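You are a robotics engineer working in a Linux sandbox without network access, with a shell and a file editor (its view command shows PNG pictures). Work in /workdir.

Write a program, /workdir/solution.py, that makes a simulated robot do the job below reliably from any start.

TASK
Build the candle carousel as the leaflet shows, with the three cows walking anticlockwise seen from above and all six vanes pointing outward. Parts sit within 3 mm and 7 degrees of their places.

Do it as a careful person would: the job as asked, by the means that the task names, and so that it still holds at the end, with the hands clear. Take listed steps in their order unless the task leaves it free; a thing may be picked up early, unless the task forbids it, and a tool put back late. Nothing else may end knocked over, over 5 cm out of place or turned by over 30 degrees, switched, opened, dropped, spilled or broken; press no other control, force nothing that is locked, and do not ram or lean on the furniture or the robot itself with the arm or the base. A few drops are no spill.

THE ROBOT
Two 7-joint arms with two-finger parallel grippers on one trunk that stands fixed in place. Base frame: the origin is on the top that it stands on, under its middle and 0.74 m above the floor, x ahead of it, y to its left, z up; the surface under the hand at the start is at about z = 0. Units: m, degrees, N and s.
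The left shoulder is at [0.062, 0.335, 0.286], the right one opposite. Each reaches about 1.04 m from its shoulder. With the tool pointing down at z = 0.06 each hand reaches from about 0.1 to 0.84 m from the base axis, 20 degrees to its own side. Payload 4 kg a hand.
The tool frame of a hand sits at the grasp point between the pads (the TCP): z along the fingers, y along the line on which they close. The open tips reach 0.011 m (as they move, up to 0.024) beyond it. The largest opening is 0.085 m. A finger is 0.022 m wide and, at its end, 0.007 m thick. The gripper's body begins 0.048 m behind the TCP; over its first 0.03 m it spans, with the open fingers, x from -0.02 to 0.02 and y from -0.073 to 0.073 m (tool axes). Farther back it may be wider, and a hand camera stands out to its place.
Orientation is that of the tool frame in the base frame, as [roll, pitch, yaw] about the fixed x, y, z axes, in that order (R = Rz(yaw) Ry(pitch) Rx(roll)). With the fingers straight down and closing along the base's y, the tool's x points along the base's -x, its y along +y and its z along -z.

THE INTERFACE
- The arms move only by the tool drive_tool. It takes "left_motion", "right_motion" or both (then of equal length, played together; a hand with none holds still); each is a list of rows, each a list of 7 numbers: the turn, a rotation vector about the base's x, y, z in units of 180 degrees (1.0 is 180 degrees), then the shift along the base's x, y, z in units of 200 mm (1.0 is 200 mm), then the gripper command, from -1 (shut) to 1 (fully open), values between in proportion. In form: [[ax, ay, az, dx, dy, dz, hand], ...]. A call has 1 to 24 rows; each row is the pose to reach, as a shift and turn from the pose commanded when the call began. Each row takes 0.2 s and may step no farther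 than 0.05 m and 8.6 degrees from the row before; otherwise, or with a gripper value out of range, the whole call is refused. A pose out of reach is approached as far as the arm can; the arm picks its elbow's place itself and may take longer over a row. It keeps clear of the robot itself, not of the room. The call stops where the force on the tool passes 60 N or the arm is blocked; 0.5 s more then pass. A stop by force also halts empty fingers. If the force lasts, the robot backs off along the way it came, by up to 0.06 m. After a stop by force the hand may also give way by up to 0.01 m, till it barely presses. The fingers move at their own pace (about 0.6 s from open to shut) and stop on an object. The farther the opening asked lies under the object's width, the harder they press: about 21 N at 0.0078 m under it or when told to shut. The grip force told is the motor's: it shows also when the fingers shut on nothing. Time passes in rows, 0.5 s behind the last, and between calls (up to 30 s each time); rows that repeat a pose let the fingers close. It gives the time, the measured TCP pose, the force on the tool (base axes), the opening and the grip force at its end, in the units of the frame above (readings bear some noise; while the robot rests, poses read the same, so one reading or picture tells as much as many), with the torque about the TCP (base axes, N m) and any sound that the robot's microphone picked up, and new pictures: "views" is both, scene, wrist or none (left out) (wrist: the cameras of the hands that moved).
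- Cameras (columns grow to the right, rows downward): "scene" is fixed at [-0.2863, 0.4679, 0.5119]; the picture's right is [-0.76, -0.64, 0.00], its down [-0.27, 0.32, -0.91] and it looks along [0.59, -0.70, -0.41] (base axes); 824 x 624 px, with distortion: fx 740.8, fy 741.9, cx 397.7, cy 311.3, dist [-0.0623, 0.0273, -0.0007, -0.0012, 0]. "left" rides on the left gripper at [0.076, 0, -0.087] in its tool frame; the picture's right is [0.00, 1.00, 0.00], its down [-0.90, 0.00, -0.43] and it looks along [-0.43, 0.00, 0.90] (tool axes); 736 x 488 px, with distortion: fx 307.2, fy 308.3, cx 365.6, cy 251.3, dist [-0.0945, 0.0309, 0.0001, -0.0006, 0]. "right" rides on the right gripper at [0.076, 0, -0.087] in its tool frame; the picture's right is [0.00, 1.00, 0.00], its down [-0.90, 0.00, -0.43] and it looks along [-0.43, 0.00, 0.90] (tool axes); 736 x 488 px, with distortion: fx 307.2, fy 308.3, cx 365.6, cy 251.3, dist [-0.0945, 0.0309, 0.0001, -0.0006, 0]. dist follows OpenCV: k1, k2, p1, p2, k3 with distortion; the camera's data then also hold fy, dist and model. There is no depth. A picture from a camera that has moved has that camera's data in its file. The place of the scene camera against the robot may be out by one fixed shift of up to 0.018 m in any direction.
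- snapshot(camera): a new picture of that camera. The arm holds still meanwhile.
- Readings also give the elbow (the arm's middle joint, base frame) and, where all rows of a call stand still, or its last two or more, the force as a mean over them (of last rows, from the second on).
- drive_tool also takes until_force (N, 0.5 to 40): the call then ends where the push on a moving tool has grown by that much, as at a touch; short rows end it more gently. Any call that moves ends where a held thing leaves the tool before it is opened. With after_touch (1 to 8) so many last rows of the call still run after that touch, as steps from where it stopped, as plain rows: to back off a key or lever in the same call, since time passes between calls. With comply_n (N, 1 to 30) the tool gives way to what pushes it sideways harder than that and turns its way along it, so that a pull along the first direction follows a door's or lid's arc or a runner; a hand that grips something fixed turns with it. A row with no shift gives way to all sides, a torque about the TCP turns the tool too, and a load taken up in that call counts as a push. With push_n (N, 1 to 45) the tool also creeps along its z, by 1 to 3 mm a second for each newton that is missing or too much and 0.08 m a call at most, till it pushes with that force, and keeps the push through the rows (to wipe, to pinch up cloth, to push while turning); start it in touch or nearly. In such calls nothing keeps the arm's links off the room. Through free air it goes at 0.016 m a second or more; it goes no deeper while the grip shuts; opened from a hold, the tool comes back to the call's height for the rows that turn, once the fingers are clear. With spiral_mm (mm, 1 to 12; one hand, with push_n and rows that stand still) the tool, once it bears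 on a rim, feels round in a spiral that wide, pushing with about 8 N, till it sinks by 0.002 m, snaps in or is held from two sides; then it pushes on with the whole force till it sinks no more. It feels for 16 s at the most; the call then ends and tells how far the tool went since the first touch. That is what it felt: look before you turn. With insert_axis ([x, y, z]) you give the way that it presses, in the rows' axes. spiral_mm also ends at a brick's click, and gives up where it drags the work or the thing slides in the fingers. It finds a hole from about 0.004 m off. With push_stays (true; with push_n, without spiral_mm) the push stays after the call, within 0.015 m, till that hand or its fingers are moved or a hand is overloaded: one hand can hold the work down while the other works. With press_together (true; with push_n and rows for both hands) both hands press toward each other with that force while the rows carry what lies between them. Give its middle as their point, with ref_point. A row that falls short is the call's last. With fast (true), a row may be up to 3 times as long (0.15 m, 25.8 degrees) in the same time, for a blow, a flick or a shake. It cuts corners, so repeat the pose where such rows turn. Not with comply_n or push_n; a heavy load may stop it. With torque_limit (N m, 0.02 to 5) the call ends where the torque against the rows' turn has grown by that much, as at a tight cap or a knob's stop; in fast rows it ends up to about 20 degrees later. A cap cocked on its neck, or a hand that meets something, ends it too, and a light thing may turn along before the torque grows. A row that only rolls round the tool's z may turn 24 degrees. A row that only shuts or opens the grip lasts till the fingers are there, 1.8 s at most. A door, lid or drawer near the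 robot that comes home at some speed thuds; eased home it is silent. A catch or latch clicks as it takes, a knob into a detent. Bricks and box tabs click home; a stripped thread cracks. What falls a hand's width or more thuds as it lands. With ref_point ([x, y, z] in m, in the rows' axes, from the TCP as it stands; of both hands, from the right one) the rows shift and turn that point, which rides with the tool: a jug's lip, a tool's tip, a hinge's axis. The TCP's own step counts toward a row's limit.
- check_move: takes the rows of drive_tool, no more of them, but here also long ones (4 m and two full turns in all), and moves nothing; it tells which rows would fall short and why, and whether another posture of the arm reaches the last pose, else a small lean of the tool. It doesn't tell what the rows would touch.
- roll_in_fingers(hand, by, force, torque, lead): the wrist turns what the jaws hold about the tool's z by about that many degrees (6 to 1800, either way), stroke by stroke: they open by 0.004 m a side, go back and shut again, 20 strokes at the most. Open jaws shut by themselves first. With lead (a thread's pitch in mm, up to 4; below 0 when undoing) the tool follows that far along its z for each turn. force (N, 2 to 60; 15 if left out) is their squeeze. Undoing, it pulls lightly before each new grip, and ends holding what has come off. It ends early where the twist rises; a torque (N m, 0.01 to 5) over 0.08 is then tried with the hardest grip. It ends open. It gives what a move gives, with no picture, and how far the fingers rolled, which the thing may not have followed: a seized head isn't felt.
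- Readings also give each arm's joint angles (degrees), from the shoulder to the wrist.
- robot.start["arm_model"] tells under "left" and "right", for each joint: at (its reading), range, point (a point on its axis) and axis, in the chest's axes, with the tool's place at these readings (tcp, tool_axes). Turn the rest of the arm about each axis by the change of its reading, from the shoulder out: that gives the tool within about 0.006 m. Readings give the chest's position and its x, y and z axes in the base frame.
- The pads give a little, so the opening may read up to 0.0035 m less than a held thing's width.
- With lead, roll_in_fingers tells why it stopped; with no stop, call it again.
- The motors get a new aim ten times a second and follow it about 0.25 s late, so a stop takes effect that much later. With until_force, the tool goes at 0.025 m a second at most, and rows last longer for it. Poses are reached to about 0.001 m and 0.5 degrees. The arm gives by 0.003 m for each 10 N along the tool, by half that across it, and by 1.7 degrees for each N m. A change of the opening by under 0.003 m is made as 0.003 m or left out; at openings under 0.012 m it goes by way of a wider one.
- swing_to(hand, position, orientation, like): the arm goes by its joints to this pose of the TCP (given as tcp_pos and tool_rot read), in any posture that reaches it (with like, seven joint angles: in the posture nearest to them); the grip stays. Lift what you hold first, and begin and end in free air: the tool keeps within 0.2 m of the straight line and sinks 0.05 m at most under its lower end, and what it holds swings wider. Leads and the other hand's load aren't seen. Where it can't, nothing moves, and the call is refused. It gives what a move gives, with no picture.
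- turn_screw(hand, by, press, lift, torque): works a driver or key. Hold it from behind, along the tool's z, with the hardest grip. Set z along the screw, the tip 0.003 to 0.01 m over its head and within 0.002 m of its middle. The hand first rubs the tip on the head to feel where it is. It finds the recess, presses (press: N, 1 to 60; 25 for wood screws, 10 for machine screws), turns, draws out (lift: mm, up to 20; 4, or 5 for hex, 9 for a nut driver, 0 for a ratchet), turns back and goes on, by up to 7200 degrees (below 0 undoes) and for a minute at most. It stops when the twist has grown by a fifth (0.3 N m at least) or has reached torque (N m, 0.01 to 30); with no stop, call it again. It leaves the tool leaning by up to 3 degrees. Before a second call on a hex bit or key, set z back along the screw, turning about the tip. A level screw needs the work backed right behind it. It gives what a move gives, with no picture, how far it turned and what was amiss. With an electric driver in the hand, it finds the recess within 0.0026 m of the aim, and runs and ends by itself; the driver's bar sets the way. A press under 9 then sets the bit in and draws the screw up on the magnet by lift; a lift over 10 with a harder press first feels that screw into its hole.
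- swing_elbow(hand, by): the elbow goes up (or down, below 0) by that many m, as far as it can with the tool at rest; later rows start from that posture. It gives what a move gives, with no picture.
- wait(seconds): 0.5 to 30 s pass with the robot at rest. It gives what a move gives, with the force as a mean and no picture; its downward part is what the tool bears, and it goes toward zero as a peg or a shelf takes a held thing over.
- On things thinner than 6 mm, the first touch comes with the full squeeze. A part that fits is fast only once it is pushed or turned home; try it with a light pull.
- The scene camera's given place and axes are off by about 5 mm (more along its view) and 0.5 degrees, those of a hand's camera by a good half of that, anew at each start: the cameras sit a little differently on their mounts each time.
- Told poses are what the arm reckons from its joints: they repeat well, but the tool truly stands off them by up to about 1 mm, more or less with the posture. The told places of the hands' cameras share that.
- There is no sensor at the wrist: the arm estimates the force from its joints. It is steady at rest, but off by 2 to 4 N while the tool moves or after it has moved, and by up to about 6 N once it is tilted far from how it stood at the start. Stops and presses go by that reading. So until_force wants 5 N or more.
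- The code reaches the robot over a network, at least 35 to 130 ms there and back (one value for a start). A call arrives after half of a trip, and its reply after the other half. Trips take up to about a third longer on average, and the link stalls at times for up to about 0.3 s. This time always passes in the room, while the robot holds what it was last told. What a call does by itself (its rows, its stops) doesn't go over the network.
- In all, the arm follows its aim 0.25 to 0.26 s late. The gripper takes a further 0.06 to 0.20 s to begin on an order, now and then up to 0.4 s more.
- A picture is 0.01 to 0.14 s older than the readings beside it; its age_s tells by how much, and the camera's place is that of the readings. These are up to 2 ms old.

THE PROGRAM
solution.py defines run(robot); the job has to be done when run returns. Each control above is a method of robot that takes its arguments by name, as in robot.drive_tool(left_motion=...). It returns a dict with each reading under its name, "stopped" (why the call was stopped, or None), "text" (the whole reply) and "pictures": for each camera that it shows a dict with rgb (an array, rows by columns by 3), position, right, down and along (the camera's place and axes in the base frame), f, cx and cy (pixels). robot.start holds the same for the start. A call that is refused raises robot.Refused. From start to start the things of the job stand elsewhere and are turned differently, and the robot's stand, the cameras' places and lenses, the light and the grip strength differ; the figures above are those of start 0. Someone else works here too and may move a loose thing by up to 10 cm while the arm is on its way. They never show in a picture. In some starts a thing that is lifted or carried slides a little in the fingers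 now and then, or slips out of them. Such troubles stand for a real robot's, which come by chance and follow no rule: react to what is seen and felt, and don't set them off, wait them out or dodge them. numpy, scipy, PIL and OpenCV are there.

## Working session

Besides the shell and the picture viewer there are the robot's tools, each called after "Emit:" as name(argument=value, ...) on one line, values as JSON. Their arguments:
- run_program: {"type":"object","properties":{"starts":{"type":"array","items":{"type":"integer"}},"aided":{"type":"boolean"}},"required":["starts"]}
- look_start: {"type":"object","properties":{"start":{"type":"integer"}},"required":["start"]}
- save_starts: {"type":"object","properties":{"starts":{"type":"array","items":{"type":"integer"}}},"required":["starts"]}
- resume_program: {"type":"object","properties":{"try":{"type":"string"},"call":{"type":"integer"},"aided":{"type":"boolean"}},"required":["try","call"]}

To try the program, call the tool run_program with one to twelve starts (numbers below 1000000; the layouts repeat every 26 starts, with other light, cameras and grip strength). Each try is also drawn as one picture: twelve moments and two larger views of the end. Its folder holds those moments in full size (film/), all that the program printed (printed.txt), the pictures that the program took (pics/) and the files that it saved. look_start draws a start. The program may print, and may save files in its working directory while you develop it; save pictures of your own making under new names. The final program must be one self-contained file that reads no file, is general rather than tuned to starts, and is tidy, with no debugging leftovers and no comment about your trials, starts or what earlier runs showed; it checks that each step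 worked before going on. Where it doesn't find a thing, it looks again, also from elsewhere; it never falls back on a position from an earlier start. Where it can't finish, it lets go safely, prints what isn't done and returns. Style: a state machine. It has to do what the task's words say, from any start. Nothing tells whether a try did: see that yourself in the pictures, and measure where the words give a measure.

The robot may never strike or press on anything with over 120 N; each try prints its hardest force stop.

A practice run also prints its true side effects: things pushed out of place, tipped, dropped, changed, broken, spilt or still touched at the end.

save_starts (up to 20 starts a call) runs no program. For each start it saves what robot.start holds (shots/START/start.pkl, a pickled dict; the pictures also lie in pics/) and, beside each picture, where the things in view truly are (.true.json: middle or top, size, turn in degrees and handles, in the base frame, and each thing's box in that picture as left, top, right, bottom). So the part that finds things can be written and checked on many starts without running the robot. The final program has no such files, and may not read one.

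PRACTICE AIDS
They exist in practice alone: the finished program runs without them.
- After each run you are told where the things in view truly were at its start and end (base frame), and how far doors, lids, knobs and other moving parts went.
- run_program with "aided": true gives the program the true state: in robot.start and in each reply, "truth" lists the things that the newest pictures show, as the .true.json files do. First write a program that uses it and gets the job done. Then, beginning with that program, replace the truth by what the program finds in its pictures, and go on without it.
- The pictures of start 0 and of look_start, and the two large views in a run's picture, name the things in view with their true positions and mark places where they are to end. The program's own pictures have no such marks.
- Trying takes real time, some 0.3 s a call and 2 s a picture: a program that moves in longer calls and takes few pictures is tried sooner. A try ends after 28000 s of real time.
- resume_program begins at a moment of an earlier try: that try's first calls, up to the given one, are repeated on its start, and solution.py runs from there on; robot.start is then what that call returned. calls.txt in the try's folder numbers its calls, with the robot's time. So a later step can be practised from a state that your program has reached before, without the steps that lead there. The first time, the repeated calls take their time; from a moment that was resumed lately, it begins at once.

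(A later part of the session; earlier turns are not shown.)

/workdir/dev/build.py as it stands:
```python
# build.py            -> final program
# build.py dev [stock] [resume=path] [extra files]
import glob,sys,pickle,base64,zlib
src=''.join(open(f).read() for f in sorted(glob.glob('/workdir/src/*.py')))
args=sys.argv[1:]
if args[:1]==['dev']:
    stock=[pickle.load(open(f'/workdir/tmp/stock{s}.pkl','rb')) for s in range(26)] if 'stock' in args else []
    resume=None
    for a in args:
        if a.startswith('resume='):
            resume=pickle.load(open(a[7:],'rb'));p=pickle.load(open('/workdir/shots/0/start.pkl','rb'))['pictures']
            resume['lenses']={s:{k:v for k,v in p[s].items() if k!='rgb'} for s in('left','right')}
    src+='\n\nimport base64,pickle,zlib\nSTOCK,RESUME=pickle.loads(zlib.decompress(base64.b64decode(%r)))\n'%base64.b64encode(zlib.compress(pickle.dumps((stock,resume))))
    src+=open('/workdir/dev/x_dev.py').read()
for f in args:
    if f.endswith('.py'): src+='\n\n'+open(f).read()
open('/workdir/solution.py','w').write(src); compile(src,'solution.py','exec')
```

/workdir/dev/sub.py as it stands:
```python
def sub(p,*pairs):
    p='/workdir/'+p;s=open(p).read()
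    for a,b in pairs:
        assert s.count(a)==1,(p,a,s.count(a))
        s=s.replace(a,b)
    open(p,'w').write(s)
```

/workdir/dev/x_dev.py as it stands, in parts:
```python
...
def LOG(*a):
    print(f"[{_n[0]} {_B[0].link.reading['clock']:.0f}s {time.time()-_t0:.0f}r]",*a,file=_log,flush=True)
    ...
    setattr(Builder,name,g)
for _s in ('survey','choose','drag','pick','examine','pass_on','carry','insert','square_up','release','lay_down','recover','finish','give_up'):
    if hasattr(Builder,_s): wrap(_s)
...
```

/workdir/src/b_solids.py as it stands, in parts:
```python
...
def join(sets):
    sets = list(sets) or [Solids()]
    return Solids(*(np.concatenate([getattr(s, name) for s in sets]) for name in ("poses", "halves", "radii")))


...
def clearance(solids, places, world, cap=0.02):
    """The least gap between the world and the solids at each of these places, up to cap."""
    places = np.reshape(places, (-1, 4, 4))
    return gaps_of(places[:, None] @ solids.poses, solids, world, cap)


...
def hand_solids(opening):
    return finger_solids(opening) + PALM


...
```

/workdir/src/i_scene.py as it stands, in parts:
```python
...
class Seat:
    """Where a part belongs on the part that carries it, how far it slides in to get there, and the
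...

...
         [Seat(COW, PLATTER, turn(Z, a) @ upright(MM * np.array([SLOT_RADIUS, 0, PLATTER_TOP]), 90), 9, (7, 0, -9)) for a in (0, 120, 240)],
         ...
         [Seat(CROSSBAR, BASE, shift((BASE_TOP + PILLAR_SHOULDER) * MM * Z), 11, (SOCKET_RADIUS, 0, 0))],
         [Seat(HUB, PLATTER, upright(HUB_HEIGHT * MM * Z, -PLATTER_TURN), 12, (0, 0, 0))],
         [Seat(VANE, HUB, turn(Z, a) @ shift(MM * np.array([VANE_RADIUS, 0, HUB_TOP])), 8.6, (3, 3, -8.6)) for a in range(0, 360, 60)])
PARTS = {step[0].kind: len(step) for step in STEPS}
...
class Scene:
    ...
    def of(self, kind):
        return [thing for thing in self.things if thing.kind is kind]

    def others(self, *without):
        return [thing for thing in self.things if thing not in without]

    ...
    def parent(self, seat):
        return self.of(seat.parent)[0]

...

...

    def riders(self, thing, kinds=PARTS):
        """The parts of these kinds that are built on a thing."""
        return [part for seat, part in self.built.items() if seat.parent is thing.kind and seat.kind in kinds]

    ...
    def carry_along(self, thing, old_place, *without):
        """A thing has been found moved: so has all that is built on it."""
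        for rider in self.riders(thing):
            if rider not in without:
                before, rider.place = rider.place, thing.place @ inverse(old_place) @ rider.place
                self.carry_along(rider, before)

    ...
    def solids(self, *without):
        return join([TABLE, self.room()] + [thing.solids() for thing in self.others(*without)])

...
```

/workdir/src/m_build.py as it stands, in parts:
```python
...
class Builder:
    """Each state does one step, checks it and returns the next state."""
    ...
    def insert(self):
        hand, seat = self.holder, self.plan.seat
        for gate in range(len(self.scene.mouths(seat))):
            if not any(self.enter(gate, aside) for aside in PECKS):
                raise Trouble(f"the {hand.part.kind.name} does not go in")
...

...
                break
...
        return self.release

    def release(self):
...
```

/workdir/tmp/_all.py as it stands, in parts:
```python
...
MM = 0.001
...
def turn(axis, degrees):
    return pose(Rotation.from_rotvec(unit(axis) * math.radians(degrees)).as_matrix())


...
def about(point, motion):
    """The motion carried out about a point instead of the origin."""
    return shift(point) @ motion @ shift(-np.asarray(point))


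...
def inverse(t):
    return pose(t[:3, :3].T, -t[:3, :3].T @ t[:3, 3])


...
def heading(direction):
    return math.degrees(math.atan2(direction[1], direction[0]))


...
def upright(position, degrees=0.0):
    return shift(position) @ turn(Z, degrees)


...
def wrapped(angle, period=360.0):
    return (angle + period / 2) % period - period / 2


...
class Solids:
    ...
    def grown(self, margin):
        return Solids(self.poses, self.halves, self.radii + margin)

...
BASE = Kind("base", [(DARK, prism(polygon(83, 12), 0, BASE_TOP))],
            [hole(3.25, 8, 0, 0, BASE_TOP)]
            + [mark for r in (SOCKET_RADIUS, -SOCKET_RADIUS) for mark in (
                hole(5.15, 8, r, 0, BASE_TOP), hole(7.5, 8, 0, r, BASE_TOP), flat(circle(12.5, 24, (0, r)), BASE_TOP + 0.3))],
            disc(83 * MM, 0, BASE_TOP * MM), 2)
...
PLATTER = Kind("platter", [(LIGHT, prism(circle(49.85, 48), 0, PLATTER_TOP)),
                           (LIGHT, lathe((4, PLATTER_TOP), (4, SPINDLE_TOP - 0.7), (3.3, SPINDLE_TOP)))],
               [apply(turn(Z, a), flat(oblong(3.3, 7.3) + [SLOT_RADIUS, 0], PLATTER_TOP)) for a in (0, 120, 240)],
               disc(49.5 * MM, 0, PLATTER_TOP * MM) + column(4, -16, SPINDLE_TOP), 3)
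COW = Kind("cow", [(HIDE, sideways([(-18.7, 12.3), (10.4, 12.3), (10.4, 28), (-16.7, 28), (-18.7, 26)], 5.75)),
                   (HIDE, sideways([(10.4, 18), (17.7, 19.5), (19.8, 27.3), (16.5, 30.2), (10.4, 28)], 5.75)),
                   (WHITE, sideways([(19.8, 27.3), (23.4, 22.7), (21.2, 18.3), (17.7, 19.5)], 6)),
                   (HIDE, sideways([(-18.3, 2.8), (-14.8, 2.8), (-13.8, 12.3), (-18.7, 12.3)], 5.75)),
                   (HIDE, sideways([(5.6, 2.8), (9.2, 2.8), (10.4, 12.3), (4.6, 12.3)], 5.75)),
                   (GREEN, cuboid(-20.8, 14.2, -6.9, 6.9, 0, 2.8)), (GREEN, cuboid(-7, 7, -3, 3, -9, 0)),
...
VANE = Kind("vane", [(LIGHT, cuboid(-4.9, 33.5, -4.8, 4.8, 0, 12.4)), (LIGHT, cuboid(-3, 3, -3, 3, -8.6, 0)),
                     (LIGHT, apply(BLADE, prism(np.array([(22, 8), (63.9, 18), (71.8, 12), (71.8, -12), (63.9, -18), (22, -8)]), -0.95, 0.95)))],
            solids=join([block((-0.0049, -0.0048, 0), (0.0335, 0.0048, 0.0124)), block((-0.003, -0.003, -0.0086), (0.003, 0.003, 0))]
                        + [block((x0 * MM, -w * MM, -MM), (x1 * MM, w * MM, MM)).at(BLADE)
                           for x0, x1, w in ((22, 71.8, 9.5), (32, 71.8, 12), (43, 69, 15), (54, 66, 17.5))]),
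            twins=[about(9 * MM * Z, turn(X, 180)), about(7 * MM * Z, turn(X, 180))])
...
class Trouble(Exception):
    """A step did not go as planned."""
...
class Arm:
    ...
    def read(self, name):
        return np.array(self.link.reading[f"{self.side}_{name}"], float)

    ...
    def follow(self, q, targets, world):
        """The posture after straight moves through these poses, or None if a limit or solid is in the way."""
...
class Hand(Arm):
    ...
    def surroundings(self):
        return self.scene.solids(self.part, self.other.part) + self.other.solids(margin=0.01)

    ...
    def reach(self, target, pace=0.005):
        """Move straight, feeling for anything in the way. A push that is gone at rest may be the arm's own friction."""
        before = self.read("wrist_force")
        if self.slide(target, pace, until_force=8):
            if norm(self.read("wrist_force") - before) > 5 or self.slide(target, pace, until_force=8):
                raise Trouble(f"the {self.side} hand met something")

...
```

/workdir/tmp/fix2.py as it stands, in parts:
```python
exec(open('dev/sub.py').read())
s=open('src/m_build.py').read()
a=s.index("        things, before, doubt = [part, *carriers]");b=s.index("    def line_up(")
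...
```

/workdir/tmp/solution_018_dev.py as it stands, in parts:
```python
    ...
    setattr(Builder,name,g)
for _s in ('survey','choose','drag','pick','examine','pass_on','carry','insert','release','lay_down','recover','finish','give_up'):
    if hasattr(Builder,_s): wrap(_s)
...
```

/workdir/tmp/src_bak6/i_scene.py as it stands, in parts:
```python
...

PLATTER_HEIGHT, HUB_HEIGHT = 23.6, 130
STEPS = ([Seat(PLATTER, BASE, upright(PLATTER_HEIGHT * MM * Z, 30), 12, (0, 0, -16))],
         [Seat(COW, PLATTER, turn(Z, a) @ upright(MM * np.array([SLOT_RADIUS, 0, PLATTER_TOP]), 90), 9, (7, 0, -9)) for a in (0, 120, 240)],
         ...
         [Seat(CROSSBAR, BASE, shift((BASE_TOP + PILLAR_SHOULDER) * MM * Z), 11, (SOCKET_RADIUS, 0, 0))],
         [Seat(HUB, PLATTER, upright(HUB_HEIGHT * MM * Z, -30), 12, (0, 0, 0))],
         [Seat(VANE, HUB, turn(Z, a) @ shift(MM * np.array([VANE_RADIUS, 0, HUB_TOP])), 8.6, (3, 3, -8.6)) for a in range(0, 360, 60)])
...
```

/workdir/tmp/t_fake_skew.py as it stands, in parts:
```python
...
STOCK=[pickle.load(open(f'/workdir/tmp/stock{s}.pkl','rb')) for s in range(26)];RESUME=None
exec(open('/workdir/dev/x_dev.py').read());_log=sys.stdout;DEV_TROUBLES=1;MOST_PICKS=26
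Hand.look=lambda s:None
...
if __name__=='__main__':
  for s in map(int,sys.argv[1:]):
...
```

```bash
cd /workdir && grep -c square_up src/m_build.py; cat tmp/x_run.py; cat > tmp/ed.py <<'EOF'
exec(open('dev/sub.py').read())
sub('src/i_scene.py',
('''PLATTER_HEIGHT, HUB_HEIGHT = 23.6, 130
STEPS = ([Seat(PLATTER, BASE, upright(PLATTER_HEIGHT * MM * Z, 30), 12, (0, 0, -16))],''',
'''PLATTER_HEIGHT, HUB_HEIGHT, PLATTER_TURN = 23.6, 130, 30
STEPS = ([Seat(PLATTER, BASE, upright(PLATTER_HEIGHT * MM * Z, PLATTER_TURN), 12, (0, 0, -16))],'''),
('upright(HUB_HEIGHT * MM * Z, -30)','upright(HUB_HEIGHT * MM * Z, -PLATTER_TURN)'),
('''    def riders(self, thing, kinds=PARTS):
''','''    def spun(self, rotor):
        """By how many degrees the platter or the hub stands turned from how the leaflet shows it."""
        on_base = inverse(self.of(BASE)[0].place) @ rotor.place
        return wrapped(heading(on_base[:, 0]) - PLATTER_TURN * (rotor.kind is PLATTER), 60)

    def riders(self, thing, kinds=PARTS):
'''))
sub('src/m_build.py',
('''                raise Trouble(f"the {hand.part.kind.name} does not go in")
        return self.release
''','''                raise Trouble(f"the {hand.part.kind.name} does not go in")
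        return self.square_up if seat.kind in (COW, VANE) else self.release

    def square_up(self):
        """Turn the platter or the hub back to how the leaflet shows it, by the part that has just gone in."""
        hand, rotor = self.holder, self.scene.parent(self.plan.seat)
        while abs(self.scene.spun(rotor)) > 2:
            before, back = rotor.place, about(rotor.place[:3, 3], turn(Z, -np.clip(self.scene.spun(rotor), -5, 5)))
            beside = hand.other.solids() + join(thing.solids() for thing in self.scene.others(hand.part, rotor, *self.scene.riders(rotor)))
            if (clearance(hand_solids(hand.grasp.openings[0]), back @ hand.aim, beside)[0] < MM
                    or hand.follow(hand.joints, [back @ hand.aim], hand.surroundings()) is None):
                break
            hand.reach(back @ hand.aim, MM)
            rotor.place = back @ before
            self.scene.carry_along(rotor, before)
        return self.release
'''))
sub('dev/x_dev.py',("'insert','release'","'insert','square_up','release'"))
EOF
grep -q square_up src/m_build.py || python3 tmp/ed.py
cat > tmp/x_skew.py <<'EOF'
_sq=Builder.square_up
def square_up(self):
    r=self.scene.parent(self.plan.seat);a=self.scene.spun(r)
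    try: return _sq(self)
    finally: LOG('  spun',r.kind.name,f'{a:.1f} -> {self.scene.spun(r):.1f}')
Builder.square_up=square_up
_run=run
def run(robot):
    g=np.random.default_rng(int(abs(robot.start['left_tcp_pos'][0])*1e4))
    a,b=g.choice([-1,1],2)*g.uniform(5,22,2)
    STEPS[0][0].offset=STEPS[0][0].offset@turn(Z,a);STEPS[5][0].offset=STEPS[5][0].offset@turn(Z,b)
    _run(robot)
EOF
python3 dev/build.py dev tmp/x_run.py tmp/x_skew.py && grep -n "def join" -A8 src/b_solids.py && export OPENBLAS_NUM_THREADS=1 && sed "s#^if __name__=='__main__':#exec(open('/workdir/tmp/x_skew.py').read())\nif __name__=='__main__':#" dev/t_fake.py > tmp/t_fake_skew.py && (timeout 560 python3 tmp/t_fake_skew.py 22 > tmp/fk22.txt 2>&1 & timeout 560 python3 tmp/t_fake_skew.py 24 > tmp/fk24.txt 2>&1; wait); cat tmp/fk22.txt tmp/fk24.txt; grep -h spun tmp/fake/start2[24]/log.txt
```

```text
0
DEV_TROUBLES=12;STEPLOG=False
29:def join(sets):
30-    sets = list(sets) or [Solids()]
31-    return Solids(*(np.concatenate([getattr(s, name) for s in sets]) for name in ("poses", "halves", "radii")))
32-
33-
34-def block(low, high, radius=0.0):
35-    low, high = np.array(low, float), np.array(high, float)
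36-    return Solids(shift((low + high) / 2), np.abs(high - low) / 2, radius)
37-
== 22 The carousel is built.
built 16 troubles 0 calls 565 real 349 MB 239
    picks 18 aside 2 passes 9 lay 2
== 24 The carousel is built.
built 16 troubles 0 calls 494 real 229 MB 248
    picks 17 aside 1 passes 5 lay 1
[74 0s 45r]   spun platter 21.1 -> 21.1
[134 0s 80r]   spun platter 21.1 -> 1.1
[185 0s 108r]   spun platter 1.1 -> 1.1
[348 0s 202r]   spun hub 7.6 -> 0.0
[385 0s 234r]   spun hub 0.0 -> 0.0
[406 0s 257r]   spun hub 0.0 -> 0.0
[446 0s 285r]   spun hub 0.0 -> 0.0
[483 0s 313r]   spun hub 0.0 -> 0.0
[527 0s 347r]   spun hub 0.0 -> 0.0
[46 0s 16r]   spun platter -5.8 -> -0.8
[72 0s 24r]   spun platter -0.8 -> -0.8
[125 0s 50r]   spun platter -0.8 -> -0.8
[305 0s 113r]   spun hub -14.7 -> -0.0
[327 0s 120r]   spun hub -0.0 -> -0.0
[350 0s 145r]   spun hub -0.0 -> -0.0
[383 0s 173r]   spun hub -0.0 -> -0.0
[414 0s 199r]   spun hub -0.0 -> -0.0
[452 0s 227r]   spun hub -0.0 -> -0.0
```

```bash
cd /workdir && python3 - <<'EOF'
exec(open('dev/sub.py').read())
if 'hand.other.solids().grown(4 * MM)' not in open('src/m_build.py').read():
    sub('src/m_build.py',('beside = hand.other.solids() + join(thing.solids() for thing in self.scene.others(hand.part, rotor, *self.scene.riders(rotor)))',
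 'standing_still = self.scene.others(hand.part, rotor, *self.scene.riders(rotor))\n            beside = join([hand.other.solids().grown(4 * MM)] + [thing.solids() for thing in standing_still])'))
EOF
sed -n '/def square_up/,/def release/p' src/m_build.py; rm -rf tmp/src_bak6; cp -r src tmp/src_bak6; python3 dev/build.py dev tmp/x_run.py tmp/x_skew.py
```

```text
    def square_up(self):
        """Turn the platter or the hub back to how the leaflet shows it, by the part that has just gone in."""
        hand, rotor = self.holder, self.scene.parent(self.plan.seat)
        while abs(self.scene.spun(rotor)) > 2:
            before, back = rotor.place, about(rotor.place[:3, 3], turn(Z, -np.clip(self.scene.spun(rotor), -5, 5)))
            standing_still = self.scene.others(hand.part, rotor, *self.scene.riders(rotor))
            beside = join([hand.other.solids().grown(4 * MM)] + [thing.solids() for thing in standing_still])
            if (clearance(hand_solids(hand.grasp.openings[0]), back @ hand.aim, beside)[0] < MM
                    or hand.follow(hand.joints, [back @ hand.aim], hand.surroundings()) is None):
                break
            hand.reach(back @ hand.aim, MM)
            rotor.place = back @ before
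            self.scene.carry_along(rotor, before)
        return self.release

    def release(self):
```

Emit:
run_program(starts=[74,76,77,78,79,83,84,86,87,88,89,94])

```text
start 74: the program ran to its end; ended at 1903 s after 1132 calls; force stops 0; side effects: none; picture: runs/019_start74/film.png
truly, at the start (base frame, m): carousel base middle [0.282, -0.08, 0.009], turned -90.0 degrees; carousel platter middle [0.127, 0.206, 0.079], turned -130.0 degrees; wooden cow middle [0.139, 0.023, 0.02], turned -93.0 degrees; wooden cow middle [0.45, -0.367, 0.02], turned 5.0 degrees; wooden cow middle [0.347, -0.336, 0.02], turned 166.0 degrees; carousel pillar middle [0.441, -0.26, 0.082], turned -93.0 degrees; carousel candle middle [0.297, -0.298, 0.045], turned -90.0 degrees; carousel pillar middle [0.438, -0.315, 0.082], turned -93.0 degrees; carousel candle middle [0.357, -0.298, 0.045], turned -90.0 degrees; carousel crossbar middle [0.249, 0.042, 0.006], turned 2.0 degrees; carousel hub middle [0.304, 0.129, 0.013], turned 34.0 degrees; carousel vane middle [0.512, 0.21, 0.01], turned 84.0 degrees; carousel vane middle [0.314, -0.171, 0.011], turned 20.0 degrees; carousel vane middle [0.162, -0.121, 0.009], turned -78.0 degrees; carousel vane middle [0.311, -0.022, 0.023], turned -122.0 degrees; carousel vane middle [0.434, -0.026, 0.029], turned -162.0 degrees
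truly, at the end (base frame, m): carousel base middle [0.282, -0.08, 0.009], turned -90.0 degrees; carousel platter middle [0.282, -0.08, 0.087], turned 34.0 degrees; wooden cow middle [0.252, -0.083, 0.044], turned -86.0 degrees; wooden cow middle [0.3, -0.106, 0.044], turned 34.0 degrees; wooden cow middle [0.295, -0.052, 0.044], turned 154.0 degrees; carousel pillar middle [0.282, -0.149, 0.076], turned -34.0 degrees; carousel candle middle [0.213, -0.08, 0.039], turned -90.0 degrees; carousel pillar middle [0.282, -0.011, 0.076], turned -123.0 degrees; carousel candle middle [0.351, -0.08, 0.039], turned -76.0 degrees; carousel crossbar middle [0.282, -0.081, 0.139], turned 90.0 degrees; carousel hub middle [0.282, -0.08, 0.167], turned 29.0 degrees; carousel vane middle [0.283, -0.027, 0.183], turned 89.0 degrees; carousel vane middle [0.328, -0.054, 0.183], turned 29.0 degrees; carousel vane middle [0.328, -0.107, 0.183], turned -31.0 degrees; carousel vane middle [0.237, -0.053, 0.183], turned 149.0 degrees; carousel vane middle [0.236, -0.106, 0.183], turned -151.0 degrees
The carousel is built.
built 16 troubles 0 calls 1131 real 2636 MB 331

start 76: the program ran to its end; ended at 1726 s after 1084 calls; force stops 0; side effects: none; picture: runs/019_start76/film.png
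truly, at the start (base frame, m): carousel base middle [0.276, -0.087, 0.009], turned -90.0 degrees; carousel platter middle [0.129, 0.121, 0.079], turned 77.0 degrees; wooden cow middle [0.201, -0.168, 0.02], turned -160.0 degrees; wooden cow middle [0.246, -0.369, 0.02], turned 111.0 degrees; wooden cow middle [0.206, 0.021, 0.02], turned 2.0 degrees; carousel pillar middle [0.445, -0.249, 0.082], turned -80.0 degrees; carousel candle middle [0.308, -0.309, 0.045], turned -87.0 degrees; carousel pillar middle [0.456, -0.304, 0.082], turned -80.0 degrees; carousel candle middle [0.368, -0.306, 0.045], turned -87.0 degrees; carousel crossbar middle [0.34, 0.117, 0.006], turned -93.0 degrees; carousel hub middle [0.098, 0.005, 0.013], turned 20.0 degrees; carousel vane middle [0.407, 0.225, 0.01], turned 163.0 degrees; carousel vane middle [0.373, 0.085, 0.023], turned -12.0 degrees; carousel vane middle [0.383, -0.084, 0.009], turned -98.0 degrees; carousel vane middle [0.443, -0.047, 0.029], turned 0.0 degrees; carousel vane middle [0.497, 0.199, 0.01], turned 98.0 degrees
truly, at the end (base frame, m): carousel base middle [0.276, -0.086, 0.009], turned -90.0 degrees; carousel platter middle [0.276, -0.087, 0.087], turned 92.0 degrees; wooden cow middle [0.259, -0.061, 0.044], turned -148.0 degrees; wooden cow middle [0.262, -0.114, 0.044], turned -27.0 degrees; wooden cow middle [0.307, -0.084, 0.044], turned 91.0 degrees; carousel pillar middle [0.276, -0.155, 0.076], turned -81.0 degrees; carousel candle middle [0.207, -0.086, 0.039], turned -147.0 degrees; carousel pillar middle [0.276, -0.018, 0.076], turned 42.0 degrees; carousel candle middle [0.345, -0.086, 0.039], turned 34.0 degrees; carousel crossbar middle [0.276, -0.087, 0.139], turned -90.0 degrees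; carousel hub middle [0.276, -0.087, 0.167], turned 30.0 degrees; carousel vane middle [0.23, -0.061, 0.183], turned 150.0 degrees; carousel vane middle [0.322, -0.113, 0.183], turned -30.0 degrees; carousel vane middle [0.23, -0.113, 0.183], turned -150.0 degrees; carousel vane middle [0.321, -0.06, 0.183], turned 30.0 degrees; carousel vane middle [0.275, -0.034, 0.183], turned 90.0 degrees
The carousel is built.
built 16 troubles 0 calls 1082 real 2422 MB 333

start 77: the program ran to its end; ended at 1935 s after 1239 calls; force stops 0; side effects: none; picture: runs/019_start77/film.png
truly, at the start (base frame, m): carousel base middle [0.282, -0.08, 0.009], turned -90.0 degrees; carousel platter middle [0.082, 0.184, 0.076], turned 41.0 degrees; wooden cow middle [0.146, -0.195, 0.02], turned -122.0 degrees; wooden cow middle [0.204, -0.198, 0.02], turned -34.0 degrees; wooden cow middle [0.178, -0.333, 0.019], turned 44.0 degrees; carousel pillar middle [0.449, -0.278, 0.082], turned -103.0 degrees; carousel candle middle [0.282, -0.342, 0.045], turned -98.0 degrees; carousel pillar middle [0.437, -0.333, 0.082], turned -103.0 degrees; carousel candle middle [0.342, -0.35, 0.045], turned -98.0 degrees; carousel crossbar middle [0.332, 0.121, 0.006], turned -100.0 degrees; carousel hub middle [0.107, -0.032, 0.013], turned 25.0 degrees; carousel vane middle [0.417, 0.215, 0.01], turned -133.0 degrees; carousel vane middle [0.347, -0.042, 0.023], turned 160.0 degrees; carousel vane middle [0.367, 0.09, 0.007], turned 67.0 degrees; carousel vane middle [0.229, 0.024, 0.01], turned -29.0 degrees; carousel vane middle [0.208, -0.179, 0.009], turned -13.0 degrees
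truly, at the end (base frame, m): carousel base middle [0.282, -0.08, 0.009], turned -90.0 degrees; carousel platter middle [0.282, -0.08, 0.087], turned -150.0 degrees; wooden cow middle [0.268, -0.107, 0.044], turned -30.0 degrees; wooden cow middle [0.266, -0.054, 0.044], turned -150.0 degrees; wooden cow middle [0.313, -0.078, 0.044], turned 92.0 degrees; carousel pillar middle [0.282, -0.011, 0.076], turned -12.0 degrees; carousel candle middle [0.351, -0.08, 0.039], turned -68.0 degrees; carousel pillar middle [0.282, -0.149, 0.076], turned 17.0 degrees; carousel candle middle [0.213, -0.079, 0.039], turned -168.0 degrees; carousel crossbar middle [0.282, -0.08, 0.139], turned -90.0 degrees; carousel hub middle [0.282, -0.08, 0.167], turned 149.0 degrees; carousel vane middle [0.237, -0.052, 0.183], turned 149.0 degrees; carousel vane middle [0.236, -0.105, 0.183], turned -151.0 degrees; carousel vane middle [0.284, -0.027, 0.183], turned 89.0 degrees; carousel vane middle [0.282, -0.132, 0.183], turned -91.0 degrees; carousel vane middle [0.329, -0.054, 0.183], turned 29.0 degrees
Setback: the hub slipped in the left hand.
The carousel is built.
built 16 troubles 1 calls 1239 real 2627 MB 330

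start 78: the program ran to its end; ended at 1902 s after 1166 calls; force stops 0; side effects: none; picture: runs/019_start78/film.png
truly, at the start (base frame, m): carousel base middle [0.292, -0.096, 0.009], turned -92.0 degrees; carousel platter middle [0.295, 0.171, 0.084], turned -106.0 degrees; wooden cow middle [0.391, -0.397, 0.02], turned 27.0 degrees; wooden cow middle [0.168, -0.295, 0.016], turned -176.0 degrees; wooden cow middle [0.353, 0.017, 0.007], turned -49.0 degrees; carousel pillar middle [0.41, -0.244, 0.082], turned -90.0 degrees; carousel candle middle [0.233, -0.302, 0.045], turned -90.0 degrees; carousel pillar middle [0.41, -0.3, 0.082], turned -90.0 degrees; carousel candle middle [0.293, -0.302, 0.045], turned -90.0 degrees; carousel crossbar middle [0.338, 0.145, 0.006], turned -80.0 degrees; carousel hub middle [0.106, -0.078, 0.013], turned -100.0 degrees; carousel vane middle [0.444, 0.142, 0.029], turned 0.0 degrees; carousel vane middle [0.426, 0.218, 0.01], turned -169.0 degrees; carousel vane middle [0.439, -0.034, 0.029], turned -169.0 degrees; carousel vane middle [0.183, -0.119, 0.01], turned 76.0 degrees; carousel vane middle [0.443, -0.11, 0.029], turned 0.0 degrees
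truly, at the end (base frame, m): carousel base middle [0.292, -0.096, 0.009], turned -92.0 degrees; carousel platter middle [0.292, -0.097, 0.087], turned -153.0 degrees; wooden cow middle [0.323, -0.097, 0.044], turned 87.0 degrees; wooden cow middle [0.276, -0.123, 0.044], turned -33.0 degrees; wooden cow middle [0.277, -0.07, 0.044], turned -153.0 degrees; carousel pillar middle [0.289, -0.165, 0.076], turned -95.0 degrees; carousel candle middle [0.223, -0.094, 0.039], turned -80.0 degrees; carousel pillar middle [0.295, -0.028, 0.076], turned -62.0 degrees; carousel candle middle [0.361, -0.099, 0.039], turned -33.0 degrees; carousel crossbar middle [0.292, -0.097, 0.139], turned 88.0 degrees; carousel hub middle [0.292, -0.097, 0.167], turned -92.0 degrees; carousel vane middle [0.339, -0.071, 0.183], turned 28.0 degrees; carousel vane middle [0.245, -0.121, 0.183], turned -152.0 degrees; carousel vane middle [0.247, -0.069, 0.183], turned 148.0 degrees; carousel vane middle [0.294, -0.044, 0.183], turned 88.0 degrees; carousel vane middle [0.337, -0.125, 0.183], turned -32.0 degrees
The carousel is built.
built 16 troubles 0 calls 1166 real 2665 MB 327

start 79: the program ran to its end; ended at 2103 s after 1330 calls; force stops 0; side effects: none; picture: runs/019_start79/film.png
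truly, at the start (base frame, m): carousel base middle [0.282, -0.08, 0.009], turned -90.0 degrees; carousel platter middle [0.32, 0.11, 0.077], turned -58.0 degrees; wooden cow middle [0.338, -0.182, 0.016], turned 161.0 degrees; wooden cow middle [0.211, -0.211, 0.02], turned -163.0 degrees; wooden cow middle [0.36, -0.401, 0.02], turned 25.0 degrees; carousel pillar middle [0.436, -0.27, 0.082], turned -85.0 degrees; carousel candle middle [0.297, -0.298, 0.045], turned -90.0 degrees; carousel pillar middle [0.442, -0.326, 0.082], turned -85.0 degrees; carousel candle middle [0.357, -0.298, 0.045], turned -90.0 degrees; carousel crossbar middle [0.439, 0.231, 0.006], turned 32.0 degrees; carousel hub middle [0.146, 0.043, 0.013], turned -74.0 degrees; carousel vane middle [0.476, 0.221, 0.017], turned -43.0 degrees; carousel vane middle [0.377, -0.036, 0.007], turned 88.0 degrees; carousel vane middle [0.16, 0.182, 0.01], turned 87.0 degrees; carousel vane middle [0.444, -0.047, 0.029], turned 0.0 degrees; carousel vane middle [0.444, -0.11, 0.029], turned 0.0 degrees
truly, at the end (base frame, m): carousel base middle [0.282, -0.08, 0.009], turned -90.0 degrees; carousel platter middle [0.282, -0.08, 0.087], turned -93.0 degrees; wooden cow middle [0.298, -0.054, 0.044], turned 147.0 degrees; wooden cow middle [0.251, -0.079, 0.044], turned -93.0 degrees; wooden cow middle [0.296, -0.107, 0.044], turned 27.0 degrees; carousel pillar middle [0.282, -0.011, 0.076], turned -145.0 degrees; carousel candle middle [0.351, -0.08, 0.039], turned 49.0 degrees; carousel pillar middle [0.282, -0.149, 0.076], turned -24.0 degrees; carousel candle middle [0.213, -0.08, 0.039], turned -153.0 degrees; carousel crossbar middle [0.282, -0.08, 0.139], turned 90.0 degrees; carousel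 hub middle [0.282, -0.08, 0.167], turned -91.0 degrees; carousel vane middle [0.328, -0.055, 0.183], turned 29.0 degrees; carousel vane middle [0.28, -0.133, 0.183], turned -91.0 degrees; carousel vane middle [0.236, -0.053, 0.183], turned 149.0 degrees; carousel vane middle [0.327, -0.108, 0.183], turned -31.0 degrees; carousel vane middle [0.235, -0.105, 0.183], turned -151.0 degrees
Setback: the left hand met something.
The carousel is built.
built 16 troubles 1 calls 1328 real 2979 MB 331

start 83: the program ran to its end; ended at 2659 s after 1600 calls; force stops 0; side effects: none; picture: runs/019_start83/film.png
truly, at the start (base frame, m): carousel base middle [0.282, -0.08, 0.009], turned -90.0 degrees; carousel platter middle [0.117, 0.162, 0.077], turned -116.0 degrees; wooden cow middle [0.229, -0.302, 0.02], turned -143.0 degrees; wooden cow middle [0.473, -0.385, 0.02], turned -128.0 degrees; wooden cow middle [0.194, -0.121, 0.02], turned 118.0 degrees; carousel pillar middle [0.434, -0.251, 0.082], turned -88.0 degrees; carousel candle middle [0.297, -0.298, 0.045], turned -90.0 degrees; carousel pillar middle [0.436, -0.306, 0.082], turned -88.0 degrees; carousel candle middle [0.357, -0.298, 0.045], turned -90.0 degrees; carousel crossbar middle [0.337, 0.163, 0.006], turned -102.0 degrees; carousel hub middle [0.095, -0.025, 0.013], turned 174.0 degrees; carousel vane middle [0.462, 0.2, 0.01], turned -164.0 degrees; carousel vane middle [0.252, -0.034, 0.023], turned -77.0 degrees; carousel vane middle [0.444, 0.016, 0.029], turned 0.0 degrees; carousel vane middle [0.443, -0.047, 0.029], turned 0.0 degrees; carousel vane middle [0.421, -0.152, 0.029], turned 15.0 degrees
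truly, at the end (base frame, m): carousel base middle [0.282, -0.08, 0.009], turned -90.0 degrees; carousel platter middle [0.282, -0.081, 0.087], turned -31.0 degrees; wooden cow middle [0.266, -0.054, 0.044], turned -151.0 degrees; wooden cow middle [0.313, -0.08, 0.044], turned 89.0 degrees; wooden cow middle [0.267, -0.107, 0.044], turned -31.0 degrees; carousel pillar middle [0.282, -0.149, 0.076], turned 5.0 degrees; carousel candle middle [0.213, -0.08, 0.039], turned -144.0 degrees; carousel pillar middle [0.282, -0.011, 0.076], turned 31.0 degrees; carousel candle middle [0.351, -0.08, 0.039], turned -124.0 degrees; carousel crossbar middle [0.281, -0.08, 0.139], turned -90.0 degrees; carousel hub middle [0.281, -0.081, 0.167], turned -159.0 degrees; carousel vane middle [0.239, -0.048, 0.182], turned 141.0 degrees; carousel vane middle [0.49, 0.005, 0.011], turned 79.0 degrees; carousel vane middle [0.289, -0.029, 0.184], turned 81.0 degrees; carousel vane middle [0.322, -0.114, 0.184], turned -39.0 degrees; carousel vane middle [0.232, -0.1, 0.181], turned -159.0 degrees
Setback: the crossbar cannot be made out.
Setback: the crossbar has shifted in the fingers.
Setback: the vane does not sit in its place.
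Setback: the vane cannot be made out.
Setback: the vane cannot be made out.
Setback: the vane cannot be made out.
Setback: the vane cannot be made out.
Setback: the vane cannot be made out.
Setback: the vane cannot be made out.
Setback: the vane cannot be made out.
Setback: the vane cannot be made out.
Setback: the vane cannot be made out.
Not built in: 1 x vane
built 15 troubles 12 calls 1599 real 3356 MB 332

start 84: the program ran to its end; ended at 2312 s after 1380 calls; force stops 0; side effects: none; picture: runs/019_start84/film.png
truly, at the start (base frame, m): carousel base middle [0.282, -0.13, 0.009], turned -90.0 degrees; carousel platter middle [0.228, 0.164, 0.091], turned -169.0 degrees; wooden cow middle [0.139, -0.221, 0.02], turned 38.0 degrees; wooden cow middle [0.309, -0.406, 0.02], turned 1.0 degrees; wooden cow middle [0.221, -0.374, 0.02], turned -151.0 degrees; carousel pillar middle [0.436, -0.348, 0.082], turned -74.0 degrees; carousel candle middle [0.297, -0.348, 0.045], turned -90.0 degrees; carousel pillar middle [0.451, -0.402, 0.082], turned -74.0 degrees; carousel candle middle [0.357, -0.348, 0.045], turned -90.0 degrees; carousel crossbar middle [0.401, 0.148, 0.006], turned 4.0 degrees; carousel hub middle [0.119, 0.008, 0.013], turned 10.0 degrees; carousel vane middle [0.434, 0.139, 0.02], turned -115.0 degrees; carousel vane middle [0.303, -0.028, 0.007], turned -32.0 degrees; carousel vane middle [0.398, -0.171, 0.03], turned 10.0 degrees; carousel vane middle [0.341, 0.056, 0.009], turned -17.0 degrees; carousel vane middle [0.155, -0.153, 0.01], turned -72.0 degrees
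truly, at the end (base frame, m): carousel base middle [0.282, -0.13, 0.009], turned -90.0 degrees; carousel platter middle [0.282, -0.13, 0.087], turned -150.0 degrees; wooden cow middle [0.313, -0.129, 0.044], turned 90.0 degrees; wooden cow middle [0.267, -0.157, 0.044], turned -31.0 degrees; wooden cow middle [0.265, -0.104, 0.044], turned -150.0 degrees; carousel pillar middle [0.282, -0.061, 0.076], turned 46.0 degrees; carousel candle middle [0.213, -0.131, 0.039], turned -120.0 degrees; carousel pillar middle [0.282, -0.199, 0.076], turned -14.0 degrees; carousel candle middle [0.351, -0.13, 0.039], turned -121.0 degrees; carousel crossbar middle [0.282, -0.131, 0.139], turned -90.0 degrees; carousel hub middle [0.282, -0.13, 0.167], turned 90.0 degrees; carousel vane middle [0.282, -0.183, 0.183], turned -90.0 degrees; carousel vane middle [0.236, -0.104, 0.183], turned 150.0 degrees; carousel vane middle [0.328, -0.104, 0.183], turned 30.0 degrees; carousel vane middle [0.282, -0.077, 0.183], turned 90.0 degrees; carousel vane middle [0.236, -0.157, 0.183], turned -150.0 degrees
Setback: the left hand shut to 10 mm instead of 15.
The carousel is built.
built 16 troubles 1 calls 1377 real 2997 MB 323

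start 86: the program ran to its end; ended at 1693 s after 1189 calls; force stops 0; side effects: none; picture: runs/019_start86/film.png
truly, at the start (base frame, m): carousel base middle [0.282, -0.08, 0.009], turned -90.0 degrees; carousel platter middle [0.247, 0.164, 0.081], turned -5.0 degrees; wooden cow middle [0.123, -0.068, 0.02], turned -12.0 degrees; wooden cow middle [0.364, -0.148, 0.02], turned 119.0 degrees; wooden cow middle [0.369, -0.356, 0.02], turned -105.0 degrees; carousel pillar middle [0.429, -0.264, 0.082], turned -86.0 degrees; carousel candle middle [0.265, -0.296, 0.045], turned -90.0 degrees; carousel pillar middle [0.433, -0.32, 0.082], turned -86.0 degrees; carousel candle middle [0.325, -0.296, 0.045], turned -90.0 degrees; carousel crossbar middle [0.398, 0.214, 0.006], turned -170.0 degrees; carousel hub middle [0.131, 0.035, 0.013], turned -172.0 degrees; carousel vane middle [0.444, 0.142, 0.029], turned 0.0 degrees; carousel vane middle [0.375, 0.054, 0.007], turned -113.0 degrees; carousel vane middle [0.356, 0.259, 0.01], turned 8.0 degrees; carousel vane middle [0.392, -0.045, 0.019], turned -36.0 degrees; carousel vane middle [0.136, -0.198, 0.01], turned -149.0 degrees
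truly, at the end (base frame, m): carousel base middle [0.282, -0.08, 0.009], turned -90.0 degrees; carousel platter middle [0.282, -0.08, 0.087], turned -29.0 degrees; wooden cow middle [0.268, -0.107, 0.044], turned -30.0 degrees; wooden cow middle [0.265, -0.054, 0.044], turned -149.0 degrees; wooden cow middle [0.313, -0.078, 0.044], turned 90.0 degrees; carousel pillar middle [0.282, -0.011, 0.076], turned -117.0 degrees; carousel candle middle [0.213, -0.08, 0.039], turned -90.0 degrees; carousel pillar middle [0.282, -0.149, 0.076], turned -27.0 degrees; carousel candle middle [0.351, -0.08, 0.039], turned -1.0 degrees; carousel crossbar middle [0.282, -0.08, 0.139], turned -90.0 degrees; carousel hub middle [0.282, -0.08, 0.167], turned -152.0 degrees; carousel vane middle [0.28, -0.133, 0.183], turned -92.0 degrees; carousel vane middle [0.327, -0.108, 0.183], turned -32.0 degrees; carousel vane middle [0.237, -0.052, 0.183], turned 148.0 degrees; carousel vane middle [0.235, -0.105, 0.183], turned -152.0 degrees; carousel vane middle [0.284, -0.027, 0.183], turned 88.0 degrees
The carousel is built.
built 16 troubles 0 calls 1188 real 2504 MB 331

start 87: the program ran to its end; ended at 3195 s after 1650 calls; force stops 0; side effects: none; picture: runs/019_start87/film.png
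truly, at the start (base frame, m): carousel base middle [0.282, -0.08, 0.009], turned -90.0 degrees; carousel platter middle [0.31, 0.099, 0.083], turned -76.0 degrees; wooden cow middle [0.155, -0.071, 0.02], turned 55.0 degrees; wooden cow middle [0.097, -0.07, 0.02], turned -160.0 degrees; wooden cow middle [0.367, -0.347, 0.02], turned 5.0 degrees; carousel pillar middle [0.437, -0.255, 0.082], turned -84.0 degrees; carousel candle middle [0.301, -0.322, 0.045], turned -87.0 degrees; carousel pillar middle [0.443, -0.311, 0.082], turned -84.0 degrees; carousel candle middle [0.361, -0.319, 0.045], turned -87.0 degrees; carousel crossbar middle [0.322, 0.132, 0.006], turned -83.0 degrees; carousel hub middle [0.132, 0.019, 0.013], turned -147.0 degrees; carousel vane middle [0.172, 0.174, 0.009], turned -165.0 degrees; carousel vane middle [0.426, 0.256, 0.01], turned 48.0 degrees; carousel vane middle [0.419, 0.015, 0.029], turned 12.0 degrees; carousel vane middle [0.379, -0.112, 0.011], turned 78.0 degrees; carousel vane middle [0.185, -0.265, 0.01], turned 176.0 degrees
truly, at the end (base frame, m): carousel base middle [0.282, -0.08, 0.009], turned -90.0 degrees; carousel platter middle [0.282, -0.08, 0.087], turned -151.0 degrees; wooden cow middle [0.313, -0.08, 0.044], turned 89.0 degrees; wooden cow middle [0.266, -0.054, 0.044], turned -152.0 degrees; wooden cow middle [0.267, -0.108, 0.044], turned -31.0 degrees; carousel pillar middle [0.282, -0.149, 0.076], turned -85.0 degrees; carousel candle middle [0.213, -0.08, 0.039], turned -87.0 degrees; carousel pillar middle [0.282, -0.011, 0.076], turned -23.0 degrees; carousel candle middle [0.351, -0.08, 0.039], turned -57.0 degrees; carousel crossbar middle [0.282, -0.08, 0.139], turned -90.0 degrees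; carousel hub middle [0.282, -0.08, 0.167], turned -90.0 degrees; carousel vane middle [0.236, -0.107, 0.183], turned -150.0 degrees; carousel vane middle [0.328, -0.054, 0.183], turned 30.0 degrees; carousel vane middle [0.328, -0.107, 0.183], turned -30.0 degrees; carousel vane middle [0.282, -0.027, 0.183], turned 90.0 degrees; carousel vane middle [0.282, -0.133, 0.183], turned -90.0 degrees
Setback: the left hand met something.
Setback: the left hand met something.
Setback: the left hand met something.
Setback: the right hand met something.
Setback: the left hand met something.
Setback: the hub slipped in the left hand.
Setback: the vane slipped in the right hand.
Setback: the vane is not where it was expected.
The carousel is built.
built 16 troubles 8 calls 1649 real 3548 MB 337

start 88: the program ran to its end; ended at 2132 s after 1365 calls; force stops 0; side effects: none; picture: runs/019_start88/film.png
truly, at the start (base frame, m): carousel base middle [0.258, -0.196, 0.009], turned -88.0 degrees; carousel platter middle [0.297, -0.027, 0.088], turned 29.0 degrees; wooden cow middle [0.157, -0.249, 0.02], turned 175.0 degrees; wooden cow middle [0.449, -0.498, 0.02], turned -120.0 degrees; wooden cow middle [0.513, -0.452, 0.02], turned -147.0 degrees; carousel pillar middle [0.444, -0.363, 0.082], turned -84.0 degrees; carousel candle middle [0.297, -0.398, 0.045], turned -90.0 degrees; carousel pillar middle [0.45, -0.419, 0.082], turned -84.0 degrees; carousel candle middle [0.357, -0.398, 0.045], turned -90.0 degrees; carousel crossbar middle [0.335, 0.026, 0.006], turned -96.0 degrees; carousel hub middle [0.086, -0.075, 0.013], turned 27.0 degrees; carousel vane middle [0.478, 0.107, 0.01], turned 159.0 degrees; carousel vane middle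 [0.221, 0.109, 0.017], turned 139.0 degrees; carousel vane middle [0.413, -0.049, 0.029], turned -37.0 degrees; carousel vane middle [0.443, -0.147, 0.029], turned 0.0 degrees; carousel vane middle [0.334, -0.206, 0.023], turned 121.0 degrees
truly, at the end (base frame, m): carousel base middle [0.259, -0.197, 0.009], turned -88.0 degrees; carousel platter middle [0.259, -0.197, 0.087], turned -30.0 degrees; wooden cow middle [0.29, -0.196, 0.044], turned 90.0 degrees; wooden cow middle [0.245, -0.224, 0.044], turned -30.0 degrees; wooden cow middle [0.243, -0.17, 0.044], turned -150.0 degrees; carousel pillar middle [0.257, -0.128, 0.076], turned 38.0 degrees; carousel candle middle [0.19, -0.199, 0.039], turned -56.0 degrees; carousel pillar middle [0.262, -0.265, 0.076], turned 89.0 degrees; carousel candle middle [0.328, -0.194, 0.039], turned -29.0 degrees; carousel crossbar middle [0.26, -0.197, 0.139], turned -88.0 degrees; carousel hub middle [0.259, -0.196, 0.167], turned 93.0 degrees; carousel vane middle [0.262, -0.249, 0.183], turned -87.0 degrees; carousel vane middle [0.215, -0.225, 0.183], turned -147.0 degrees; carousel vane middle [0.257, -0.144, 0.183], turned 93.0 degrees; carousel vane middle [0.306, -0.221, 0.183], turned -27.0 degrees; carousel vane middle [0.303, -0.168, 0.183], turned 33.0 degrees
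Setback: the right hand met something.
The carousel is built.
built 16 troubles 1 calls 1363 real 2832 MB 318

start 89: the program ran to its end; ended at 2072 s after 1196 calls; force stops 0; side effects: none; picture: runs/019_start89/film.png
truly, at the start (base frame, m): carousel base middle [0.264, -0.089, 0.009], turned -89.0 degrees; carousel platter middle [0.235, 0.201, 0.091], turned 68.0 degrees; wooden cow middle [0.213, -0.344, 0.02], turned -154.0 degrees; wooden cow middle [0.39, -0.373, 0.02], turned 170.0 degrees; wooden cow middle [0.505, -0.331, 0.02], turned -108.0 degrees; carousel pillar middle [0.427, -0.258, 0.082], turned -87.0 degrees; carousel candle middle [0.292, -0.326, 0.045], turned -89.0 degrees; carousel pillar middle [0.429, -0.314, 0.082], turned -87.0 degrees; carousel candle middle [0.352, -0.324, 0.045], turned -89.0 degrees; carousel crossbar middle [0.339, 0.113, 0.006], turned -88.0 degrees; carousel hub middle [0.124, 0.075, 0.013], turned -146.0 degrees; carousel vane middle [0.462, 0.205, 0.01], turned -95.0 degrees; carousel vane middle [0.15, -0.032, 0.007], turned -175.0 degrees; carousel vane middle [0.36, 0.182, 0.011], turned 161.0 degrees; carousel vane middle [0.373, 0.068, 0.007], turned 68.0 degrees; carousel vane middle [0.4, -0.066, 0.029], turned -79.0 degrees
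truly, at the end (base frame, m): carousel base middle [0.264, -0.089, 0.009], turned -90.0 degrees; carousel platter middle [0.265, -0.089, 0.087], turned 91.0 degrees; wooden cow middle [0.248, -0.064, 0.044], turned -148.0 degrees; wooden cow middle [0.251, -0.117, 0.044], turned -29.0 degrees; wooden cow middle [0.295, -0.087, 0.044], turned 91.0 degrees; carousel pillar middle [0.265, -0.158, 0.076], turned -85.0 degrees; carousel candle middle [0.334, -0.089, 0.039], turned 1.0 degrees; carousel pillar middle [0.264, -0.02, 0.076], turned -117.0 degrees; carousel candle middle [0.195, -0.09, 0.039], turned -58.0 degrees; carousel crossbar middle [0.265, -0.089, 0.139], turned -90.0 degrees; carousel hub middle [0.265, -0.089, 0.167], turned -150.0 degrees; carousel vane middle [0.265, -0.142, 0.183], turned -90.0 degrees; carousel vane middle [0.218, -0.063, 0.183], turned 150.0 degrees; carousel vane middle [0.264, -0.036, 0.183], turned 90.0 degrees; carousel vane middle [0.31, -0.063, 0.183], turned 30.0 degrees; carousel vane middle [0.311, -0.116, 0.183], turned -30.0 degrees
The carousel is built.
built 16 troubles 0 calls 1196 real 2790 MB 332

start 94: the program ran to its end; ended at 1939 s after 1184 calls; force stops 0; side effects: none; picture: runs/019_start94/film.png
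truly, at the start (base frame, m): carousel base middle [0.282, -0.08, 0.009], turned -90.0 degrees; carousel platter middle [0.277, 0.199, 0.082], turned -3.0 degrees; wooden cow middle [0.244, -0.248, 0.02], turned -90.0 degrees; wooden cow middle [0.307, -0.176, 0.02], turned -155.0 degrees; wooden cow middle [0.428, -0.369, 0.02], turned 17.0 degrees; carousel pillar middle [0.435, -0.239, 0.082], turned -83.0 degrees; carousel candle middle [0.297, -0.298, 0.045], turned -90.0 degrees; carousel pillar middle [0.442, -0.295, 0.082], turned -83.0 degrees; carousel candle middle [0.357, -0.298, 0.045], turned -90.0 degrees; carousel crossbar middle [0.448, 0.222, 0.006], turned -8.0 degrees; carousel hub middle [0.124, -0.065, 0.013], turned -115.0 degrees; carousel vane middle [0.359, 0.178, 0.01], turned 73.0 degrees; carousel vane middle [0.451, 0.196, 0.013], turned -48.0 degrees; carousel vane middle [0.325, -0.003, 0.014], turned -159.0 degrees; carousel vane middle [0.176, -0.137, 0.009], turned 97.0 degrees; carousel vane middle [0.384, -0.12, 0.018], turned 32.0 degrees
truly, at the end (base frame, m): carousel base middle [0.282, -0.08, 0.009], turned -90.0 degrees; carousel platter middle [0.282, -0.08, 0.087], turned -31.0 degrees; wooden cow middle [0.313, -0.08, 0.044], turned 88.0 degrees; wooden cow middle [0.267, -0.053, 0.044], turned -150.0 degrees; wooden cow middle [0.267, -0.107, 0.044], turned -33.0 degrees; carousel pillar middle [0.282, -0.149, 0.076], turned -24.0 degrees; carousel candle middle [0.351, -0.08, 0.039], turned -90.0 degrees; carousel pillar middle [0.282, -0.011, 0.076], turned -52.0 degrees; carousel candle middle [0.213, -0.08, 0.039], turned -49.0 degrees; carousel crossbar middle [0.283, -0.08, 0.139], turned -90.0 degrees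; carousel hub middle [0.282, -0.08, 0.167], turned -89.0 degrees; carousel vane middle [0.283, -0.133, 0.183], turned -89.0 degrees; carousel vane middle [0.328, -0.106, 0.183], turned -29.0 degrees; carousel vane middle [0.237, -0.107, 0.183], turned -149.0 degrees; carousel vane middle [0.282, -0.027, 0.183], turned 90.0 degrees; carousel vane middle [0.236, -0.054, 0.183], turned 151.0 degrees
The carousel is built.
built 16 troubles 0 calls 1182 real 2805 MB 328
```

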